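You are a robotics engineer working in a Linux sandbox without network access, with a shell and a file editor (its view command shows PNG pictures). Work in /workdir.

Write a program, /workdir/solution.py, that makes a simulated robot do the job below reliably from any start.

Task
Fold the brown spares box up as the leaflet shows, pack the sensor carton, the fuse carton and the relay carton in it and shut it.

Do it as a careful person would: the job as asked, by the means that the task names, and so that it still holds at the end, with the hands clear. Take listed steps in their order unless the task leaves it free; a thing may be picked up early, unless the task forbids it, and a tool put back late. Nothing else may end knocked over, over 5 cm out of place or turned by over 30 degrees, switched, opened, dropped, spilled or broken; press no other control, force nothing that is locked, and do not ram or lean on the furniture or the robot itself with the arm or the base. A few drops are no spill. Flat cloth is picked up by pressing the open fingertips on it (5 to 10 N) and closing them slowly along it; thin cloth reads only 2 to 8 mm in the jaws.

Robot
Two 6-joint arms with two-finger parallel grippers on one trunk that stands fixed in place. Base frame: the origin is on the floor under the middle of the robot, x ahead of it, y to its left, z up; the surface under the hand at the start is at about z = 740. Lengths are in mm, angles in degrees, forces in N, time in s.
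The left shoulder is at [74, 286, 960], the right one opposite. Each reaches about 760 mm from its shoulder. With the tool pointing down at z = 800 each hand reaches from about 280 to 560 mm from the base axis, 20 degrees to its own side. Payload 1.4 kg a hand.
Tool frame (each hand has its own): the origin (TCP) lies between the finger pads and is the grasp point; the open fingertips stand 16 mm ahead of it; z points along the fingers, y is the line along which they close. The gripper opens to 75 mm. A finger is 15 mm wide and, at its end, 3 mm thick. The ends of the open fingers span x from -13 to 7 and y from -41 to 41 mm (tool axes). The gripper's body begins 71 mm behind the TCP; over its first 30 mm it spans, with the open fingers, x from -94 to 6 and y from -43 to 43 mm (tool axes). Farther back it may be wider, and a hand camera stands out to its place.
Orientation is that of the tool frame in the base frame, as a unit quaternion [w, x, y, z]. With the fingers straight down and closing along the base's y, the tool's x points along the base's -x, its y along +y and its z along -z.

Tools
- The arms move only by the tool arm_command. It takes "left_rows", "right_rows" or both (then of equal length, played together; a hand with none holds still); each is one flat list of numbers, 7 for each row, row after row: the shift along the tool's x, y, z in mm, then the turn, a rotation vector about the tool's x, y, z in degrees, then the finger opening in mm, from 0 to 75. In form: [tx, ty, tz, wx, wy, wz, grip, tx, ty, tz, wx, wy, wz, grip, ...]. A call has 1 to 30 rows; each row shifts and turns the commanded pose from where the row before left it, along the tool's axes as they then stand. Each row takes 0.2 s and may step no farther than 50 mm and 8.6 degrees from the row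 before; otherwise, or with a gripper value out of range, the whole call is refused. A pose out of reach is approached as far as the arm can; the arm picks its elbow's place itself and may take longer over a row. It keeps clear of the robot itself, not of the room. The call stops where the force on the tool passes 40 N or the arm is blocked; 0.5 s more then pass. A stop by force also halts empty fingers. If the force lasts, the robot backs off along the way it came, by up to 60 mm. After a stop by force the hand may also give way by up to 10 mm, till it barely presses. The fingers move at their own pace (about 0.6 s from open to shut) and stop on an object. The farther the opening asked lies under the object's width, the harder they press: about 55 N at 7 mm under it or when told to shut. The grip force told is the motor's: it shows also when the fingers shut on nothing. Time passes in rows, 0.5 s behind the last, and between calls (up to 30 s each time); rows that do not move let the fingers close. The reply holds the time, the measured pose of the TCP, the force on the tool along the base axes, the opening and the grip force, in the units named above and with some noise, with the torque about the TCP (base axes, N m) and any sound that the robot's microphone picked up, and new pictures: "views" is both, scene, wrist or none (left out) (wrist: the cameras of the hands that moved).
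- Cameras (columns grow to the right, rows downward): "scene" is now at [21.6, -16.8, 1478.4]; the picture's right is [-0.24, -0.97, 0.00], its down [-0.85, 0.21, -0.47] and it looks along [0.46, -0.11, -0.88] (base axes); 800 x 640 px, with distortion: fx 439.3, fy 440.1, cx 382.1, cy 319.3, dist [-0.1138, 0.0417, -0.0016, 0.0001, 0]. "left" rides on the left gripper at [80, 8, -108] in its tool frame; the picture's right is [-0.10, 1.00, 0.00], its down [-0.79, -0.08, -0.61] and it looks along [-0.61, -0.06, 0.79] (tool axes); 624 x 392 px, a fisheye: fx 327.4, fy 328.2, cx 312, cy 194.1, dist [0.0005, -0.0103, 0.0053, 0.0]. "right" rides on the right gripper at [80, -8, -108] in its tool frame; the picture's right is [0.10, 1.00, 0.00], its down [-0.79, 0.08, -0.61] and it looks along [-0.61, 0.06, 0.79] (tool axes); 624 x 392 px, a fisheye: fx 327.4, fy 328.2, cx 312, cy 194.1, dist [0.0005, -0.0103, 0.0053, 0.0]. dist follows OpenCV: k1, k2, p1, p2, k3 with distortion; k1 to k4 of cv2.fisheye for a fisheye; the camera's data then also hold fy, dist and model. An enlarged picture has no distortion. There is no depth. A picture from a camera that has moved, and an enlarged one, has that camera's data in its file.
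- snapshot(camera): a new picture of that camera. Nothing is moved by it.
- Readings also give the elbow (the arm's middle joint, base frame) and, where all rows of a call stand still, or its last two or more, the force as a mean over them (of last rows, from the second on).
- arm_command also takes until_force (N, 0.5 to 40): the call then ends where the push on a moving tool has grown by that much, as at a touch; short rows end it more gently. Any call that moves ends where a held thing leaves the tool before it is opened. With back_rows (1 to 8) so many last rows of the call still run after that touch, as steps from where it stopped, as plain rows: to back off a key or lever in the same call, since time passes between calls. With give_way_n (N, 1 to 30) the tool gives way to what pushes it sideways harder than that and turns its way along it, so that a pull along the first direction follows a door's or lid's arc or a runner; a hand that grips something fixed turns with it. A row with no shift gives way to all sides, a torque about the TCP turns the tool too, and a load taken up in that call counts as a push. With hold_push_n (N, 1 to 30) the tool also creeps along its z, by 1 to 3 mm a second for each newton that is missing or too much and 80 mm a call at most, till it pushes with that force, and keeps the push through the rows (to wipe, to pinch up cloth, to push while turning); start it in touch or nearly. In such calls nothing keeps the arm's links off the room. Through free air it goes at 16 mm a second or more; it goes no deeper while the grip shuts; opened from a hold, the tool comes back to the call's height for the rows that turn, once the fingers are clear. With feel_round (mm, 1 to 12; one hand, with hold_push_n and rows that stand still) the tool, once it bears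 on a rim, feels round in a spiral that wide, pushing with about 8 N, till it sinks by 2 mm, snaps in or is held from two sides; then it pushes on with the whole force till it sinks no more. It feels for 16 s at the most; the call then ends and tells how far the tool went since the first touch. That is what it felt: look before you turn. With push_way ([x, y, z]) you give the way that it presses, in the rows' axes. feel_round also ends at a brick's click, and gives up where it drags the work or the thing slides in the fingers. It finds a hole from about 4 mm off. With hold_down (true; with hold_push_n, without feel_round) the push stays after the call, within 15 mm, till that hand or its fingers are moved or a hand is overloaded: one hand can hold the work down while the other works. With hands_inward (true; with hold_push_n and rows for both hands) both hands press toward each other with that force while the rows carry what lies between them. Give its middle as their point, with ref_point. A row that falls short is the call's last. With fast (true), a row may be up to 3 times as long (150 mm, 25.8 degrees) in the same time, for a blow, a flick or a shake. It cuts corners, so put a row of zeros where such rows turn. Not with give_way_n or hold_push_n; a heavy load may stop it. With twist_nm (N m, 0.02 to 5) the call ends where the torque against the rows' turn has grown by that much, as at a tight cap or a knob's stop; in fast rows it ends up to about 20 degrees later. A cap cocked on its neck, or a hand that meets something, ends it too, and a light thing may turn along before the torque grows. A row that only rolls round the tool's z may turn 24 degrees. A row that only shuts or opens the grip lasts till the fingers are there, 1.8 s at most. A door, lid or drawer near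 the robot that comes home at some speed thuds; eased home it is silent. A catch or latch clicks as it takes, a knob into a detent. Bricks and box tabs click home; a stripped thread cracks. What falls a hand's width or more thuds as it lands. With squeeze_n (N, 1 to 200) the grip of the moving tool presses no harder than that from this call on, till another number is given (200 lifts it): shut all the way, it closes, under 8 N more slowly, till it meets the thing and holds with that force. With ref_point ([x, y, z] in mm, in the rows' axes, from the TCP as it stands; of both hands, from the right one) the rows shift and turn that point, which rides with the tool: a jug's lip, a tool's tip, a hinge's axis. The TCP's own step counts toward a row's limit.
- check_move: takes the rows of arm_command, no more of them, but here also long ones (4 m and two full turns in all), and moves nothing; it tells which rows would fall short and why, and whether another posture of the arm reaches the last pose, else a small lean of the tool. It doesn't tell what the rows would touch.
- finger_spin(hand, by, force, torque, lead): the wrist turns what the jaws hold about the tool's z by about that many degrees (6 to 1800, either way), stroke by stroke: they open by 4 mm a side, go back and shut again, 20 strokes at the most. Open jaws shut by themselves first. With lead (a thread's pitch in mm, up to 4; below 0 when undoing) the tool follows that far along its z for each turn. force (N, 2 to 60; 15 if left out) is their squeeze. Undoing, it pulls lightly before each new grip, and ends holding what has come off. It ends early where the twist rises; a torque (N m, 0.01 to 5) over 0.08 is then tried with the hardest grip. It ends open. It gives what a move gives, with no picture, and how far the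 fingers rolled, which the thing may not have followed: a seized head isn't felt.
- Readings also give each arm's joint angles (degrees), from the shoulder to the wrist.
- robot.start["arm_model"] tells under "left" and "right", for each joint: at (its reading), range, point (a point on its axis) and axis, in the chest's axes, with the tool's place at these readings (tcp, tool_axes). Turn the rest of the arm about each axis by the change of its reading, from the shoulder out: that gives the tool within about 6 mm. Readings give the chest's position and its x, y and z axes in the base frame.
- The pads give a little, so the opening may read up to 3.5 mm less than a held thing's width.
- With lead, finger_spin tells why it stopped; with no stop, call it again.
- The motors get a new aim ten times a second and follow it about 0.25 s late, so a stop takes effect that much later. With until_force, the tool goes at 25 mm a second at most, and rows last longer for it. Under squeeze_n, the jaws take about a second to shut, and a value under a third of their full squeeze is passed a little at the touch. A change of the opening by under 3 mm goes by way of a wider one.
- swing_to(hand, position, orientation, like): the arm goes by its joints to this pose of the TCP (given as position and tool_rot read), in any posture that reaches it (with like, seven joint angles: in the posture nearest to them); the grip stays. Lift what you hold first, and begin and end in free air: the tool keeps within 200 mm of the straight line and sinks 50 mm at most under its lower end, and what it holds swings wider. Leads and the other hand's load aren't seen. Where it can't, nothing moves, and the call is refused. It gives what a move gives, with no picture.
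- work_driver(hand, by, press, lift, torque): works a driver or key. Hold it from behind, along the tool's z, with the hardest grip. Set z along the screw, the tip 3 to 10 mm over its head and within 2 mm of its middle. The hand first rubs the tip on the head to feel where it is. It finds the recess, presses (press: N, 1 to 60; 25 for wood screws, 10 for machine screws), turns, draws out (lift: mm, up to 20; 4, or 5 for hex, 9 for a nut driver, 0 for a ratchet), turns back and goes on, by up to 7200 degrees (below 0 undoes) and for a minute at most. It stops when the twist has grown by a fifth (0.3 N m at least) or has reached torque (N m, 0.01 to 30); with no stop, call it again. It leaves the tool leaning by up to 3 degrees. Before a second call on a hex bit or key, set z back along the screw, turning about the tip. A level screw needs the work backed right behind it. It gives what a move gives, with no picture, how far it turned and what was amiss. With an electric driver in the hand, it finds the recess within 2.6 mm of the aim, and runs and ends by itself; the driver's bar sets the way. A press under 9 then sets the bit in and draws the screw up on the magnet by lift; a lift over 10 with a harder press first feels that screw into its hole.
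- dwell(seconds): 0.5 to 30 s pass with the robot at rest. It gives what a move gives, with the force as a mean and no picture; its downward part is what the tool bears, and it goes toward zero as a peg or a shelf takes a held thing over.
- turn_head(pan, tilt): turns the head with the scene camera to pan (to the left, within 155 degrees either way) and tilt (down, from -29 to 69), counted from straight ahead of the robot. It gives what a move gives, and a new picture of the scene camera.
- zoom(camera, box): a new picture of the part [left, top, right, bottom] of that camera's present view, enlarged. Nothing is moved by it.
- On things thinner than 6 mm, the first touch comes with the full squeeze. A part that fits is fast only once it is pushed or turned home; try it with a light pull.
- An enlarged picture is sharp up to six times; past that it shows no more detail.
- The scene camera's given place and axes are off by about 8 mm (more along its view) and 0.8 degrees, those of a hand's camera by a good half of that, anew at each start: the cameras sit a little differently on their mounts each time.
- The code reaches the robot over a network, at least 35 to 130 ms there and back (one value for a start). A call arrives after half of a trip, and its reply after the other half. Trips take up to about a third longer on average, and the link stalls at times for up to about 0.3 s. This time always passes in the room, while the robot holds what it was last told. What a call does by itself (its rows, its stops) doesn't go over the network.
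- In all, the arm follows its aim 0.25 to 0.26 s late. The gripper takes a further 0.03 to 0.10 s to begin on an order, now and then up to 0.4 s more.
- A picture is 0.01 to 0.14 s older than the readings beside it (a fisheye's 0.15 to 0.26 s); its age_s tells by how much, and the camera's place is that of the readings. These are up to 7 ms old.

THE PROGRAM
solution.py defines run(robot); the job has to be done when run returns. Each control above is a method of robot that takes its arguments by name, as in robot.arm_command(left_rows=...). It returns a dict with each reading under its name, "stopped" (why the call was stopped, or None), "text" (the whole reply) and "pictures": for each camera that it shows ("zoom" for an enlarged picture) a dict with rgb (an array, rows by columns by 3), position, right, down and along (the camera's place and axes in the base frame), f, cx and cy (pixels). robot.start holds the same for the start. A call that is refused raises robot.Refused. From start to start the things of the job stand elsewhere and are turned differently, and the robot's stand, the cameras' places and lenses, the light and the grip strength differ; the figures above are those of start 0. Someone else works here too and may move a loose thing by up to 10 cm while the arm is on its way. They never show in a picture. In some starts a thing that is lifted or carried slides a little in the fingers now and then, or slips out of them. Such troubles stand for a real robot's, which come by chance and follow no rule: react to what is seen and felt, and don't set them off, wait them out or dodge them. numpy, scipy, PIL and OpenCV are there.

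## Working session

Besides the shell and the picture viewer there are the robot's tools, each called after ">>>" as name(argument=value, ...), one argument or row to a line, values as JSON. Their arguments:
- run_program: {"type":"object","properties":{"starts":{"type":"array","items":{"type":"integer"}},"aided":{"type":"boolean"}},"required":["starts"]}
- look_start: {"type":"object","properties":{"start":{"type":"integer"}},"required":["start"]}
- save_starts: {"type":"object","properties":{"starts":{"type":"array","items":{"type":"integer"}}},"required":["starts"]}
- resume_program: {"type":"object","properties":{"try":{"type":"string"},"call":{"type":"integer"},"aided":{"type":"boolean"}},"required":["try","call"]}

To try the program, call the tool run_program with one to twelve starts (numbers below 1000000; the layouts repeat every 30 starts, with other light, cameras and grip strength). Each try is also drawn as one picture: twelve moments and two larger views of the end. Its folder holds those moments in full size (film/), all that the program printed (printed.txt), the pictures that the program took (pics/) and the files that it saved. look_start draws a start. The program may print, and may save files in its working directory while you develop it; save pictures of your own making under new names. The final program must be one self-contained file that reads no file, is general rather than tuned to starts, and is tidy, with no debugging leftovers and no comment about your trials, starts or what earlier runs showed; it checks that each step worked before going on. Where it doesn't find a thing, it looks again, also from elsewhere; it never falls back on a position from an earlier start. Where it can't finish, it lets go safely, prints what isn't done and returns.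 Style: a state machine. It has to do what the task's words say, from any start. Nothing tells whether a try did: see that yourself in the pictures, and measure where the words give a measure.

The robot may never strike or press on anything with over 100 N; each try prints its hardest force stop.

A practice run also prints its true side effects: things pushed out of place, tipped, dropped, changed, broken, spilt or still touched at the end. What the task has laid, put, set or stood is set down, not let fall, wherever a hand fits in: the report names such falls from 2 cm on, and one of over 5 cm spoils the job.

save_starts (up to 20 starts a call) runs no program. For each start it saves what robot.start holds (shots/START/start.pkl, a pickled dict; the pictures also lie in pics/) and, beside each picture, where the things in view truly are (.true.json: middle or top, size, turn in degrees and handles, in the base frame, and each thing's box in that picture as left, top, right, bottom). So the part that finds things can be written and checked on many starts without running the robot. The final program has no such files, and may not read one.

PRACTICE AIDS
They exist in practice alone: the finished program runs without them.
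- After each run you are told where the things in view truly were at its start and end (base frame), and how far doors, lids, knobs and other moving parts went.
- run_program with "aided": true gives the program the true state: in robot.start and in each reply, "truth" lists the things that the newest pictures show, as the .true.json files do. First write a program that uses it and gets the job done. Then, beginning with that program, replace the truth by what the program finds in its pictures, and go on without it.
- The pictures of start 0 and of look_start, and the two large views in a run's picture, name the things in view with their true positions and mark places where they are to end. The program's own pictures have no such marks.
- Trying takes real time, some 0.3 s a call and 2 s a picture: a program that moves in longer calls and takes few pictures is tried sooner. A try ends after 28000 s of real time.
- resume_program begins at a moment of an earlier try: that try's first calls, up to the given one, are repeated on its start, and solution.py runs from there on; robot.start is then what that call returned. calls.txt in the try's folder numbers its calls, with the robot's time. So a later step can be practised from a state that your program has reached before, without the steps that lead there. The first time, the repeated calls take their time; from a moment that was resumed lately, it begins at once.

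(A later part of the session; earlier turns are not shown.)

View /workdir/pics/a.png

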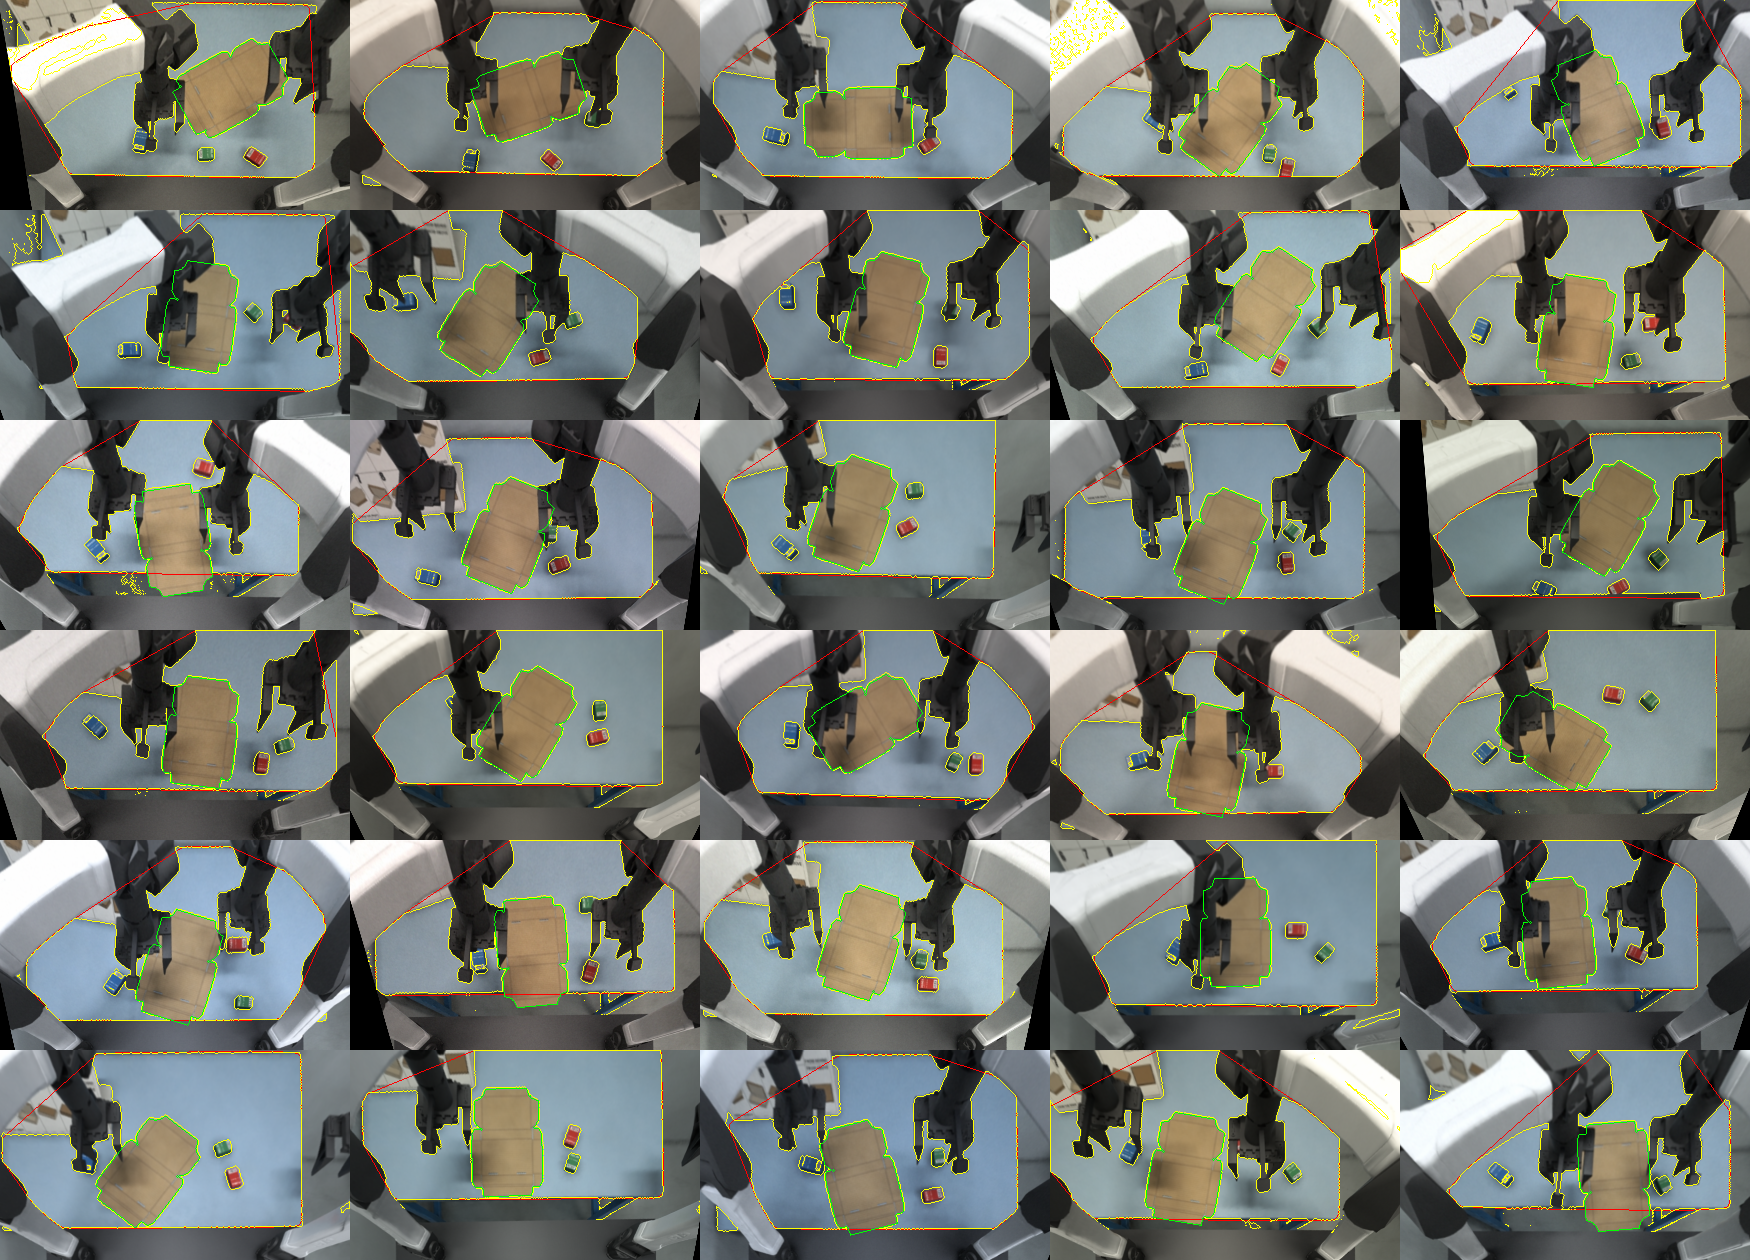

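```bash
cd /workdir && cat p1.py
```

```text
"""Fold the spares box, pack the three cartons in it and shut it.

A state machine works through the leaflet. Each state tests its goal on a
model of the box that is fitted to the head camera's picture, acts if the goal
is not met, and is tested again. Lengths are in mm, angles in degrees, forces
in N. The box frame lies on the table under the middle of the box's floor,
with x to the right and y toward the lid.
"""
from collections import Counter, namedtuple
from enum import Enum

import cv2
import numpy as np
from scipy.ndimage import uniform_filter1d
from scipy.optimize import least_squares


# ---------------------------------------------------------------- geometry

X, Y, Z = np.eye(3)
RIGHT, LEFT = 1, -1
BACK, FRONT = 1, -1
SIDES = (RIGHT, LEFT)
TABLE = 740.0


class Trouble(Exception):
    """A step could not be carried out as planned."""


def cos_sin(angle):
    return np.cos(np.radians(angle)), np.sin(np.radians(angle))


def heading(angle):
    return np.array([*cos_sin(angle), 0.0])


def wrap(angle, period=360):
    return (angle + period / 2) % period - period / 2


def span(start, end, step):
    """Even steps from just after start up to end."""
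    count = max(1, int(np.ceil(abs(end - start) / step)))
    return np.linspace(start, end, count + 1)[1:]


def turn(axis, angle=1.0):
    return cv2.Rodrigues(np.radians(np.asarray(axis, float) * angle))[0]


def turn_vector(rotation):
    return np.degrees(cv2.Rodrigues(rotation)[0].ravel())


def frame(axes=np.eye(3), origin=(0, 0, 0)):
    result = np.eye(4)
    result[:3, :3], result[:3, 3] = axes, origin
    return result


def apply(transform, points):
    return np.asarray(points, float) @ transform[:3, :3].T + transform[:3, 3]


def twist(values):
    """The transform of three shifts and a rotation vector."""
    return frame(turn(values[3:]), values[:3])


def about(point, axis, angle=1.0):
    rotation = turn(axis, angle)
    return frame(rotation, point - rotation @ point)


def on_table(place):
    """The frame at (x, y, yaw); at yaw 0 its y points away from the robot."""
    return frame(turn(Z, place[2] - 90), (place[0], place[1], TABLE))


# ------------------------------------------------------ the box and cartons

CARD = 3.0
HALF_WIDTH, HALF_DEPTH = 101.5, 71.5
SIDE_EDGE = 139.8
LID_HINGE, LID_LENGTH, LID_HALF_WIDTH = 109.8, 132.9, 97.0
WALL_TOP = 41.0

Panel = namedtuple('Panel', 'parent hinge outward outline')


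def both_halves(points):
    return points + [(-x, y) for x, y in reversed(points)]


def make_panels():
    panels = {
        'floor': Panel(None, (0, 0), 0, both_halves([(101.5, -71.5), (101.5, 71.5)])),
        'front': Panel('floor', (0, -71.5), 270, both_halves([(102.5, -109.7), (102.5, -71.5)])),
        'top': Panel('front', (0, -109.7), 270, both_halves([(98.5, -116.4), (98.5, -109.7)])),
        'inner': Panel('top', (0, -116.4), 270, both_halves([(96, -153), (98.5, -116.4)])),
        'back': Panel('floor', (0, 71.5), 90, both_halves([(101, 71.5), (101, 109.8)])),
        'lid': Panel('back', (0, 109.8), 90, both_halves([(97, 109.8), (97, 242.7)])),
        'flap': Panel('lid', (0, 242.7), 90, both_halves([(91.5, 242.7), (80.5, 273)])),
    }
    for side in SIDES:
        def mirrored(*points):
            return [(x * side, y) for x, y in points]
        wall, outward = ('side', side), 90 - 90 * side
        panels[wall] = Panel('floor', (101.5 * side, 0), outward, mirrored(
            (101.5, -68.2), (139.8, -68.2), (139.8, 68.2), (101.5, 68.2)))
        panels['ear', side, FRONT] = Panel(wall, (0, -68.2), 270, mirrored(
            (104.5, -68.2), (138.2, -68.2), (138.2, -96.5), (128.5, -116.5), (104.5, -116.5)))
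        panels['ear', side, BACK] = Panel(wall, (0, 68.2), 90, mirrored(
            (104.5, 68.2), (138.2, 68.2), (138.2, 94), (128.5, 114), (104.5, 114)))
        panels['wing', side] = Panel('lid', (97 * side, 0), outward, mirrored(
            (97, 236), (127, 224.5), (127, 148), (119, 133), (108, 121), (97, 116)))
    return panels


PANELS = make_panels()

# The right half of the flat blank's outline, as clockwise runs of cut edge.
OUTLINE = (
    ((0, 273), (80.5, 273), (91.5, 243)),
    ((98, 236), (127, 224.5), (127, 148), (119, 133), (110, 122.5), (103, 118)),
    ((128.5, 114), (138.2, 94), (138.2, 70)),
    ((139.8, 68), (139.8, -68)),
    ((138.2, -70), (138.2, -96.5), (128.5, -116.5), (105.5, -116.5)),
    ((98.5, -120), (96, -152.5), (74, -152.5)),
    ((70, -155.5), (41, -155.5)),
    ((37, -152.5), (0, -152.5)),
)

# Width, length and height of each carton.
CARTONS = {'relay': (42, 60, 26), 'fuse': (40, 70, 20), 'sensor': (45, 85, 24)}


def slab(outline, height):
    return np.array([(x, y, z) for x, y in outline for z in (0, height)], float)


SLABS = {name: slab(panel.outline, CARD) for name, panel in PANELS.items()}


def carton_corners(name):
    width, length, height = CARTONS[name]
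    return slab(both_halves([(width / 2, -length / 2), (width / 2, length / 2)]), height)


def panel_frames(angles, floor=np.eye(4)):
    """Where each panel of the flat blank has gone with these hinge angles."""
    frames = {None: floor}
    for name, panel in PANELS.items():
        frames[name] = frames[panel.parent]
        if angles.get(name):
            hinge = np.array([*panel.hinge, CARD / 2])
            frames[name] = frames[name] @ about(hinge, heading(panel.outward - 90), angles[name])
    return frames


class Box(dict):
    """The box's place ('x', 'y', 'yaw') and the angle at each panel's hinge."""

    @classmethod
    def flat(cls):
        return cls(dict.fromkeys(['x', 'y', 'yaw', *PANELS], 0.0))

    def changed(self, changes):
        return Box({**self, **changes})

    def moved(self, place):
        return self.changed(dict(zip(('x', 'y', 'yaw'), place)))

    @property
    def place(self):
        return np.array([self['x'], self['y'], wrap(self['yaw'])])

    @property
    def frame(self):
        return on_table(self.place)

    def solids(self, tilt=np.eye(4)):
        frames = panel_frames(self, self.frame @ tilt)
        return [apply(frames[name], corners) for name, corners in SLABS.items()]
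```

```bash
cd /workdir && cat p2.py
```

```text
# -------------------------------------------------------------------- arms

TIP = 16.0
WRIST_TO_TIP = np.array([44.0, 0.0, 166.3 + TIP])
UPPER_ARM, FOREARM, WRIST = np.array([0, 0, 264.0]), np.array([245, 0, 60.0]), 74.0
JOINT_LOW = np.array([-145, -85, 24, -86, -86, -115])
JOINT_HIGH = np.array([145, 115, 172, 86, 86, 115])
JOINT_STIFFNESS = np.array([85, 85, 90, 25, 22, 10])
JOINT_FRICTION = np.array([0.4, 1.0, 0.85, 0.9, 0.85, 0.85])
JOINT_DROOP = np.array([0, 0.2, 0, 0.2, 0, 0])
MAX_JOINT_LEAD, MAX_TOOL_LEAD = 9.0, 128.0
# The hand's outermost corners (from the fingertips) and how near they may come.
HAND_CORNERS = np.array([(x, y * side, z) for side in SIDES
                         for x, y, z in ((94, 16, -140), (-94, 43, -104), (6, 43, -104))])
BODY_FRONT, BODY_TOP = 184.0, 930.0

# A way point: the middle of the fingertips, the tool's axes, the opening, and
# the force that the fingertips are to exert there.
Way = namedtuple('Way', 'tip axes grip push', defaults=(0, (0, 0, 0)))
STILL = Way(None, None, None, None)


def pointing(face, lean=0, toward=None):
    """Tool axes with the fingers down and the gripper's body toward heading
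    `face`; the fingertips lean by `lean` toward heading `toward`."""
    toward = face if toward is None else toward
    return turn(heading(toward - 90), lean) @ turn(Z, face) @ np.diag([-1.0, 1, -1])


def touching(point, axes, grip, spot, push=(0, 0, 0)):
    """The way point that brings `spot` of the hand (tool axes) to `point`."""
    return Way(np.asarray(point, float) - axes @ spot, axes, grip, push)


def mirror(way, side):
    """A way point of the right hand, as the hand on `side` would do it."""
    if side == RIGHT:
        return way
    flip = np.diag([-1.0, 1, 1])
    return Way(None if way.tip is None else flip @ way.tip,
               None if way.axes is None else flip @ way.axes @ np.diag([1.0, -1, 1]),
               way.grip, None if way.push is None else flip @ way.push)


def carried(way, transform):
    """The way point after the frame it is given in has been moved."""
    rotation = transform[:3, :3]
    return Way(None if way.tip is None else apply(transform, way.tip),
               None if way.axes is None else rotation @ way.axes,
               way.grip, None if way.push is None else rotation @ way.push)


class Arm:
    """One arm: its kinematics, its calibration and the pose it was last given."""

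    def __init__(self, side, reply):
        self.name = 'right' if side == RIGHT else 'left'
        self.shoulder = np.array([60.0, -300.0 * side, 960.0])
        self.joint_error, self.base_error = np.zeros(6), np.zeros(3)
        self.given_mount = np.linalg.inv(self.reading(reply)) @ camera_frame(reply['pictures'][self.name])
        self.mount = self.given_mount
        self.way = Way(None, None, reply[self.name + '_grip_width'])
        self.restart(reply)

    def reading(self, reply):
        """The frame of the fingertips as the motors tell it."""
        w, *vector = reply[self.name + '_tool_rot']
        size = np.linalg.norm(vector)
        axes = turn(np.array(vector) / size, 2 * np.degrees(np.arctan2(size, w)))
        return frame(axes, reply[self.name + '_position'] + TIP * axes[:, 2])

    def true_pose(self, reply):
        pose = self.forward(self.inverse(self.reading(reply)) + self.joint_error)[0]
        pose[:3, 3] += self.base_error
        return pose

    def restart(self, reply):
        """Take up the plan from where the arm has come to rest."""
        self.aim = self.reading(reply)
        self.drift = np.zeros(6)
        self.settle(reply)

    def settle(self, reply):
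        pose = self.true_pose(reply)
        self.way = Way(pose[:3, 3], pose[:3, :3], self.way.grip, np.zeros(3))
        self.joints = self.inverse(self.reading(reply))

    def forward(self, joints):
        """The fingertips' frame, and its shift (mm) and turn per radian of each joint."""
        links = (20 * X, UPPER_ARM, FOREARM, WRIST * X, 0 * X, 0 * X)
        axes, point, pivots = np.eye(3), self.shoulder, []
        for axis, angle, link in zip((Z, Y, Y, Y, Z, X), joints - [0, 0, 90, 0, 0, 0], links):
            pivots.append((axes @ axis, point))
            axes = axes @ turn(axis, angle)
            point = point + axes @ link
        axes = axes @ turn(Y, 90)
        tip = point + axes @ WRIST_TO_TIP
        turns, points = map(np.array, zip(*pivots))
        return frame(axes, tip), np.hstack([np.cross(turns, tip - points), turns]).T

    def inverse(self, pose):
        wrist = pose[:3, 3] - pose[:3, :3] @ WRIST_TO_TIP - self.shoulder
        yaw = np.arctan2(wrist[1], wrist[0])
        hand = turn(Z, -np.degrees(yaw)) @ pose[:3, :3] @ turn(Y, -90)
        pitch = np.pi / 2 - np.arctan2(hand[0, 0], -hand[2, 0])
        swing, roll = np.arcsin(hand[1, 0]), np.arctan2(-hand[1, 2], hand[1, 1])
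        out = np.hypot(*wrist[:2]) - 20 - WRIST * np.cos(pitch)
        up = wrist[2] + WRIST * np.sin(pitch)
        upper, fore, reach = UPPER_ARM[2], np.linalg.norm(FOREARM), np.hypot(out, up)

        def corner(a, b, opposite):
            return np.arccos(np.clip((a * a + b * b - opposite ** 2) / (2 * a * b), -1, 1))

        lift = np.arctan2(out, up) - corner(upper, reach, fore)
        elbow = np.pi + np.arctan2(FOREARM[2], FOREARM[0]) - corner(upper, fore, reach)
        return np.degrees([yaw, lift, elbow, pitch + np.pi / 2 - lift - elbow, swing, roll])

    def joints_for(self, tip, axes):
        """The readings that put the fingertips truly there, or None if out of reach."""
        joints = self.inverse(frame(axes, tip - self.base_error)) - self.joint_error
        corners = apply(frame(axes, tip), HAND_CORNERS)
        hits_body = ((corners[:, 0] < BODY_FRONT) & (corners[:, 2] < BODY_TOP)).any()
        if hits_body or (joints < JOINT_LOW).any() or (joints > JOINT_HIGH).any():
            return None
        return joints

    def nearest_joints(self, tip, axes):
        """Like joints_for, but the tool leans as much as it must to get there."""
        across = np.cross(tip - self.shoulder, Z)
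        across /= np.linalg.norm(across)
        for lean in sorted(range(-40, 61), key=abs):
            joints = self.joints_for(tip, turn(across, lean) @ axes)
            if joints is not None:
                return joints
        raise Trouble(f'the {self.name} hand cannot reach {np.round(tip)}')

    def resolve(self, way):
        """Fill in what a way point leaves as it is."""
        return Way(*(old if new is None else new for old, new in zip(self.way, way)))

    def aim_for(self, way):
        """The pose to command so that the soft joints reach `way` and exert its push."""
        joints = self.nearest_joints(way.tip, way.axes)
        self.drift = np.clip(self.drift + (joints - self.joints) / 0.12, -1, 1)
        self.way, self.joints = way, joints
        lever = self.forward(joints)[1][:3]
        lead = lever.T @ way.push / 1000 / JOINT_STIFFNESS
        excess = max(1, np.linalg.norm(lever @ lead) / MAX_TOOL_LEAD,
                     np.degrees(np.abs(lead).max()) / MAX_JOINT_LEAD)
        joints = joints + np.degrees(lead) / excess + JOINT_FRICTION * self.drift - JOINT_DROOP
        return self.forward(np.clip(joints, JOINT_LOW - 2, JOINT_HIGH + 2))[0]

    def step_to(self, pose):
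        """The shift of the TCP (base axes) and the turn (tool axes) from the last aim."""
        shift = apply(pose, -TIP * Z) - apply(self.aim, -TIP * Z)
        return shift, turn_vector(self.aim[:3, :3].T @ pose[:3, :3])

    def rows_needed(self, pose):
        shift, rotation = self.step_to(pose)
        return 1 + int(max(np.linalg.norm(shift) / 49.5, np.linalg.norm(rotation) / 8.5))

    def rows_to(self, pose, count):
        shift, rotation = self.step_to(pose)
        axes, self.aim = self.aim[:3, :3], pose
        return [[*(axes @ turn(rotation, row / count)).T @ shift / count,
                 *rotation / count, np.clip(self.way.grip, 0, 75)] for row in range(count)]


class Hands:
    """Moves both arms along way points."""

    ROW_SHIFT, ROW_TURN, ROW_PUSH, ROWS_PER_CALL = 25.0, 6.0, 8.0, 30

    def __init__(self, robot):
        self.robot, self.reply = robot, robot.start
        self.arms = {side: Arm(side, robot.start) for side in SIDES}

    def plan(self, paths):
        rows = {side: [] for side in paths}
        for index in range(max(map(len, paths.values()))):
            legs, count = {}, 1
            for side, path in paths.items():
                start = self.arms[side].way
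                end = self.arms[side].resolve(path[min(index, len(path) - 1)])
                rotation = turn_vector(start.axes.T @ end.axes)
                legs[side] = start, end, rotation
                count = max(count, np.linalg.norm(end.tip - start.tip) / self.ROW_SHIFT,
                            np.linalg.norm(rotation) / self.ROW_TURN,
                            np.linalg.norm(end.push - start.push) / self.ROW_PUSH)
            for part in span(0, count, 1) / count:
                aims = {side: self.arms[side].aim_for(Way(
                    start.tip + (end.tip - start.tip) * part, start.axes @ turn(rotation, part),
                    start.grip + (end.grip - start.grip) * part,
                    start.push + (end.push - start.push) * part))
                    for side, (start, end, rotation) in legs.items()}
                needed = max(self.arms[side].rows_needed(aim) for side, aim in aims.items())
                for side, aim in aims.items():
                    rows[side] += self.arms[side].rows_to(aim, needed)
        return rows

    def follow(self, paths, work=np.eye(4)):
        """Play each hand's way points, given in the frame `work`, side by side."""
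        paths = {side: [carried(way, work) for way in path] for side, path in paths.items() if path}
        before = {side: dict(vars(self.arms[side])) for side in paths}
        try:
            rows = self.plan(paths)
        except Trouble:
            for side in paths:
                vars(self.arms[side]).update(before[side])
            raise
        for first in range(0, max(map(len, rows.values())), self.ROWS_PER_CALL):
            self.reply = self.robot.arm_command(**{
                self.arms[side].name + '_rows':
                    np.ravel(rows[side][first:first + self.ROWS_PER_CALL]).tolist()
                for side in rows})
            if self.reply['stopped'] or 'out of reach' in self.reply['text']:
                for side in rows:
                    self.arms[side].restart(self.reply)
                raise Trouble(self.reply['stopped'] or 'a hand fell short of its aim')

    def wait(self, seconds):
        self.reply = self.robot.dwell(seconds=seconds)

    def opening(self, side):
        return self.reply[self.arms[side].name + '_grip_width']
```

```bash
cd /workdir && cat p3.py
```

```text
# ------------------------------------------------------------------ vision

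CELL = 4.0
PLAN = np.stack(np.meshgrid(np.arange(60, 900, CELL), np.arange(-700, 700, CELL), TABLE,
                            indexing='ij'), -1)[:, :, 0]
OPEN_FINGERTIPS = np.array([[6.3, 39.45, -1], [6.3, -39.45, -1]])
# Expected size of the errors in each camera's given place and in the arms' readings.
HEAD_SPREAD = np.array([5, 5, 10, 0.6, 0.6, 0.6])
MOUNT_SPREAD = np.array([2.5, 2.5, 5, 0.3, 0.3, 0.3])
HAND_SPREAD = np.array([15, 15, 10, 4, 4, 4])
ARM_SPREAD = np.array([1.2, 1, 1, 2, 2, 2, 15, 15, 8])
ARM_SAG = np.array([0, -0.4, -0.2, 2.3, 0, 0, 6, 0, -3])


def camera_frame(picture):
    axes = np.stack([picture['right'], picture['down'], picture['along']], 1)
    return frame(axes, picture['position'])


def disc(diameter):
    size = int(diameter) // 2 * 2 + 1
    return cv2.getStructuringElement(cv2.MORPH_ELLIPSE, (size, size))


def sample(layer, pixels):
    pixels = np.float32(pixels).reshape(-1, np.shape(pixels)[-2], 2)
    return cv2.remap(np.float32(layer), pixels, None, cv2.INTER_LINEAR)


def paint(shape, outlines):
    """A mask of the convex hulls of these sets of (column, row) points."""
    mask = np.zeros(shape, np.uint8)
    for outline in outlines:
        hull = cv2.convexHull(np.int32(np.clip(outline, -4000, 4000) * 16))
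        cv2.fillConvexPoly(mask, hull, 1, shift=4)
    return mask


def cells(points):
    """The (column, row) of points in the plan of the table."""
    return (np.asarray(points)[..., 1::-1] - PLAN[0, 0, 1::-1]) / CELL


def climb(score, values, moves, rounds=4):
    """Raise score(values) by trying each move both ways, in ever smaller steps."""
    best = score(values)
    for scale in 0.5 ** np.arange(rounds):
        for _ in range(10):
            before = best
            for move in moves:
                for step in (scale, -scale):
                    trial = {**values, **{key: values[key] + step * by for key, by in move.items()}}
                    result = score(trial)
                    if result > best:
                        best, values = result, trial
                        break
            if best == before:
                break
    return values


def outline_samples():
    points, normals = [], []
    for run in OUTLINE:
        for start, end in zip(np.array(run[:-1]), np.array(run[1:])):
            length = np.linalg.norm(end - start)
            along, count = (end - start) / length, int(length / 4)
            for x, y in start + np.outer((np.arange(count) + 0.5) / count, end - start):
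                points += [(x * side, y, 0) for side in SIDES]
                normals += [(-along[1] * side, along[0], 0) for side in SIDES]
    return np.array(points), np.array(normals)


EDGE_POINTS, EDGE_NORMALS = outline_samples()
PLACE_MOVES = [{'x': 4}, {'y': 4}, {'yaw': 2}]


class View:
    """A picture, the camera's frame, and which pixels show card or table."""

    def __init__(self, picture, camera):
        self.lens, self.camera = picture, camera
        self.rgb = cv2.GaussianBlur(np.float32(picture['rgb']), (0, 0), 0.8)
        red, green, blue = np.moveaxis(self.rgb / (self.rgb.sum(2, keepdims=True) + 30), 2, 0)
        warmth = red - blue
        bright = self.rgb.max(2) > 70
        muted = (red - green < 0.17) & (green - np.maximum(red, blue) < 0.05)
        brown = muted & bright & (warmth > np.percentile(warmth[bright], 15) + 0.17)
        card = np.median(warmth[brown]) if brown.any() else 0.15
        cool = bright & (warmth < card - 0.19)
        table = np.median(warmth[cool]) if cool.any() else card - 0.23
        self.tints = {'sensor': warmth < table - 0.13, 'fuse': red - green > 0.22,
                      'relay': green - np.maximum(red, blue) > 0.06}
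        self.browness = np.where(muted, (warmth - table) / (card - table), 0.4)
        self.evidence = np.float32(np.interp(self.browness, [-0.6, -0.4, 0.1, 0.3, 0.5, 0.75],
                                             [0, -1, -1, 0, 0, 1]))

    def project(self, points, camera=None):
        camera, lens = self.camera if camera is None else camera, self.lens
        x, y, z = np.moveaxis((points - camera[:3, 3]) @ camera[:3, :3], -1, 0)
        k = lens.get('dist')
        if lens.get('model') == 'fisheye':
            radius = np.hypot(x, y) + 1e-9
            angle = np.arctan2(radius, z)
            scale = angle * np.polyval([*k[::-1], 1], angle ** 2) / radius
            x, y = x * scale, y * scale
        else:
            x, y = x / z, y / z
            if lens.get('model'):
                square = x * x + y * y
                scale = np.polyval([k[4], k[1], k[0], 1], square)
                x, y = (x * scale + 2 * k[2] * x * y + k[3] * (square + 2 * x * x),
                        y * scale + 2 * k[3] * x * y + k[2] * (square + 2 * y * y))
        return np.stack([lens['cx'] + lens['f'] * x, lens['cy'] + lens.get('fy', lens['f']) * y], -1)

    def plan(self, layer, height=0):
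        """A layer of the picture as seen from above."""
        return sample(layer, self.project(PLAN + height * Z))

    def silhouette(self, solids):
        pixels = self.project(np.vstack(solids))
        return paint(self.evidence.shape, np.split(pixels, np.cumsum([len(s) for s in solids[:-1]])))

    def shadow(self, solids):
        """The cells of the plan that these solids hide from the camera."""
        eye = self.camera[:3, 3]
        return paint(PLAN.shape[:2], [
            cells(eye + (solid - eye) * (TABLE - eye[2]) / (solid[:, 2:] - eye[2])) for solid in solids])

    def card_score(self, solids):
        """Card pixels inside the solids' silhouette, less the others there."""
        mask = self.silhouette(solids)
        return (cv2.mean(self.evidence, mask)[0] - 0.15) * cv2.countNonZero(mask)

    def agreement(self, box):
        """Near 1 where the box's silhouette is filled with card and ends with it."""
        mask = self.silhouette(box.solids())
        rim = cv2.dilate(mask, disc(np.sqrt(mask.sum()) / 10)) - mask
        return cv2.mean(self.evidence, mask)[0] - cv2.mean(np.maximum(self.evidence, 0), rim)[0]

    def search_box(self, box):
        """Find the box, in its present shape, anywhere on the table."""
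        plan, found = self.plan(self.evidence) - 0.15, []
        row, column, reach = 100, 175, 80
        for yaw in range(-180, 180, 6):
            shape = self.shadow(box.moved((*PLAN[row, column, :2], yaw)).solids())
            shape = np.float32(shape[row - reach:row + reach + 1, column - reach:column + reach + 1])
            _, score, _, cell = cv2.minMaxLoc(cv2.filter2D(plan, -1, shape, borderType=cv2.BORDER_CONSTANT))
            found.append((score, (*PLAN[cell[1], cell[0], :2], yaw)))
        best = max(found)[1]
        opposite = max(item for item in found if abs(wrap(item[1][2] - best[2])) > 90)[1]
        return max((self.fit_box(box.moved(place)) for place in (best, opposite)),
                   key=lambda fitted: self.card_score(fitted.solids()))

    def fit_box(self, box, hinges=None):
        """Refine the box's place, and measure the hinges within their given ranges."""
        hinges = hinges or {}
        grey = self.rgb[..., 0]
        filled = cv2.morphologyEx(grey, cv2.MORPH_CLOSE, disc(7))
        flutes = cv2.GaussianBlur((filled - grey) / (filled + 20), (0, 0), 1.2)

        def rim_score(trial, name):
            """The dark flutes that show along the upper cut edge of a raised panel."""
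            outline = PANELS[name].outline
            rim = np.linspace(outline[1], outline[2], 20)
            rim = apply(panel_frames(trial, trial.frame)[name], np.c_[rim, np.full(20, CARD / 2)])
            pixels = self.project(rim)
            return 25 * sample(flutes, pixels).mean() * np.linalg.norm(pixels[0] - pixels[-1])

        def score(values, rims=()):
            trial = Box(values)
            return self.card_score(trial.solids()) + sum(rim_score(trial, name) for name in rims)

        for _ in range(2 if hinges else 1):
            for name, (low, high) in hinges.items():
                rims = [name] if name == 'flap' or isinstance(name, tuple) else []
                box = max((box.changed({name: angle}) for angle in np.arange(low, high + 1, 3.0)),
                          key=lambda trial: score(trial, rims))
                box = Box(climb(lambda values: score(values, rims), box, [{name: 1.5}], 2))
            chain = [{name: 2} for name in ('front', 'back', 'lid') if name in hinges]
            if 'back' in hinges and 'lid' in hinges:
                chain.append({'back': 4, 'lid': -5})
            box = Box(climb(score, box, PLACE_MOVES + chain))
        return box

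    def find_carton(self, name, region, floor=0.0):
        """The carton's (x, y, yaw) if it lies flat and in plain view in `region` of the plan."""
        width, length, height = CARTONS[name]
        tint = np.uint8((self.plan(self.tints[name], floor + height * 0.7) > 0.5) & region)
        count, labels, stats, _ = cv2.connectedComponentsWithStats(cv2.morphologyEx(tint, cv2.MORPH_CLOSE, disc(5)))
        if count < 2 or stats[1:, cv2.CC_STAT_AREA].max() * CELL ** 2 < 0.4 * width * length:
            return None
        blob = np.uint8(labels == 1 + stats[1:, cv2.CC_STAT_AREA].argmax())
        around = PLAN[cv2.dilate(blob, disc(5)) > 0] + (floor + height * 0.7) * Z
        pixels = np.argwhere(paint(self.evidence.shape, [self.project(around)]) & self.tints[name])
        seen = paint(self.evidence.shape, [pixels[:, ::-1]])

        def overlap(place):
            mask = self.silhouette([apply(on_table(list(place.values())), carton_corners(name)) + floor * Z])
            return cv2.countNonZero(mask & seen) / cv2.countNonZero(mask | seen)

        x, y, _ = around.mean(0)
        place = max(({'x': x, 'y': y, 'yaw': yaw} for yaw in range(0, 180, 10)), key=overlap)
        place = climb(overlap, place, [{'x': 4}, {'y': 4}, {'yaw': 6}])
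        return np.array(list(place.values())) if overlap(place) > 0.76 else None

    def table_top(self):
        """Masks of the plan: where the table is seen, and all that it covers."""
        blue = np.abs(self.browness) < 0.2
        blue &= self.rgb[..., 2] > 0.45 * np.median(self.rgb[..., 2][blue])
        seen = cv2.morphologyEx(np.uint8(self.plan(blue) > 0.5), cv2.MORPH_CLOSE, disc(3))
        broad = cv2.morphologyEx(seen, cv2.MORPH_OPEN, disc(15))
        _, labels, stats, _ = cv2.connectedComponentsWithStats(broad)
        areas = stats[:, cv2.CC_STAT_AREA]
        parts = np.argwhere((labels > 0) & (areas[labels] > 0.1 * areas[1:].max(initial=0)))
        if not len(parts):
            raise Trouble('the table is not in view')
        return seen > 0, paint(seen.shape, [parts[:, ::-1]]) > 0

    def blank_edges(self, camera, reach):
        """Points of the flat blank's outline, where the picture shows them, and the
        direction across the edge; `camera` is given in the box frame."""
        facing = ((camera[:3, 3] - EDGE_POINTS) * EDGE_NORMALS).sum(1) > 0
        points = EDGE_POINTS + np.outer(~facing, CARD * Z)
        pixels = self.project(points, camera)

        def offset(other):
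            return self.project(other, camera) - pixels

        across = offset(points + np.cross(Z, EDGE_NORMALS))[:, ::-1] * [-1, 1]
        across *= (np.sign((offset(points + EDGE_NORMALS) * across).sum(1))
                   / np.linalg.norm(across, axis=1))[:, None]
        thickness = np.abs((offset(EDGE_POINTS + CARD * Z) * across).sum(1))
        steps = np.arange(-reach - 1, reach + 1.1, 0.5)

        def profile(layer, shift, smooth):
            line = pixels[:, None] + (steps + np.reshape(shift, (-1, 1)))[..., None] * across[:, None]
            return uniform_filter1d(sample(layer, line), smooth, axis=1)

        rise = np.gradient(profile(self.rgb[..., 2], 0, 3), axis=1)
        valid = ((profile(self.evidence, -2.5 - thickness, 5) > 0.5)
                 & (profile(self.evidence, 2.5, 5) < -0.4) & (np.abs(steps) <= reach) & (rise > 1))
        kept = np.nonzero(valid.any(1))[0]
        peak = (rise * valid)[kept].argmax(1)
        before, top, after = (rise[kept, peak + shift] for shift in (-1, 0, 1))
        found = steps[peak] + 0.5 * np.clip((before - after) / (2 * (before - 2 * top + after) - 1e-6), -1, 1)
        return points[kept], pixels[kept] + found[:, None] * across[kept], across[kept]

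    def align(self, camera_for, spread, reaches):
        """The six values for which camera_for(values) sees the flat blank as the
        picture does, with their covariance; None if its outline is not matched."""
        values = np.zeros(6)
        for reach in reaches:
            points, pixels, across = self.blank_edges(camera_for(values), reach)
            if len(points) < 40:
                return None

            def misfit(values):
                gaps = ((self.project(points, camera_for(values)) - pixels) * across).sum(1)
                gaps = gaps / max(1, reach / 4)
                return np.r_[2 * np.sign(gaps) * np.sqrt(np.log1p(gaps ** 2)), values / spread]

            fit = least_squares(misfit, values, x_scale=spread, max_nfev=20)
            values = fit.x
        if np.median(np.abs(fit.fun[:-6])) > 0.9 or np.abs(values / spread).max() > 4.5:
            return None
        return values, np.linalg.inv(fit.jac.T @ fit.jac)


def calibrate_mount(arm, pictures):
    """Correct the hand camera's place by where it sees the open fingertips."""
    view = View(pictures[0], arm.given_mount)
    light = cv2.GaussianBlur(np.float32(np.max([p['rgb'] for p in pictures], axis=(0, 3))), (0, 0), 0.6)
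    tips = []
    for column, row in np.int32(view.project(OPEN_FINGERTIPS)) - [35, 30]:
        window = cv2.resize(light[row:row + 80, column:column + 70], None, fx=4, fy=4,
                            interpolation=cv2.INTER_CUBIC)
        dark = np.uint8(window < (np.percentile(window, 3) + np.median(window)) / 2)
        _, labels, stats, _ = cv2.connectedComponentsWithStats(dark)
        rows, columns = np.nonzero(labels == 1 + stats[1:, cv2.CC_STAT_AREA].argmax())
        apex = np.array([columns[rows < rows.min() + 10].mean(), rows.min()])
        tips.append((apex + 0.5) / 4 - 0.5 + [column, row])

    def misfit(values):
        gaps = view.project(OPEN_FINGERTIPS, arm.given_mount @ twist(values)) - tips
        return np.r_[2 * gaps.ravel(), values / MOUNT_SPREAD]

    fit = least_squares(misfit, np.zeros(6))
    if fit.cost < 12:
        arm.mount = arm.given_mount @ twist(fit.x)


def calibrate_arm(arm, blank, replies):
    """Work out the errors of the arm's readings from its camera's views of the flat blank."""
    weight = np.diag(ARM_SPREAD ** -2.0)
    total, matched = weight @ ARM_SAG, 0
    to_box = np.linalg.inv(blank.frame)
    for reply in replies:
        read = arm.reading(reply)

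        def camera_for(values):
            return to_box @ frame(turn(values[3:]) @ read[:3, :3], read[:3, 3] + values[:3]) @ arm.mount

        view = View(reply['pictures'][arm.name], read @ arm.mount)
        result = view.align(camera_for, HAND_SPREAD, (60, 40, 25, 12, 5, 3))
        if result:
            error, covariance = result
            lever = arm.forward(arm.inverse(read))[1]
            effect = np.block([[np.radians(lever[:3]), np.eye(3)], [lever[3:], np.zeros((3, 3))]])
            trust = effect.T @ np.linalg.inv(2 * covariance + np.diag([1.2] * 3 + [0.1] * 3))
            weight, total, matched = weight + trust @ effect, total + trust @ error, matched + 1
    if matched:
        arm.joint_error, arm.base_error = np.split(np.linalg.solve(weight, total), [6])
    return matched
```

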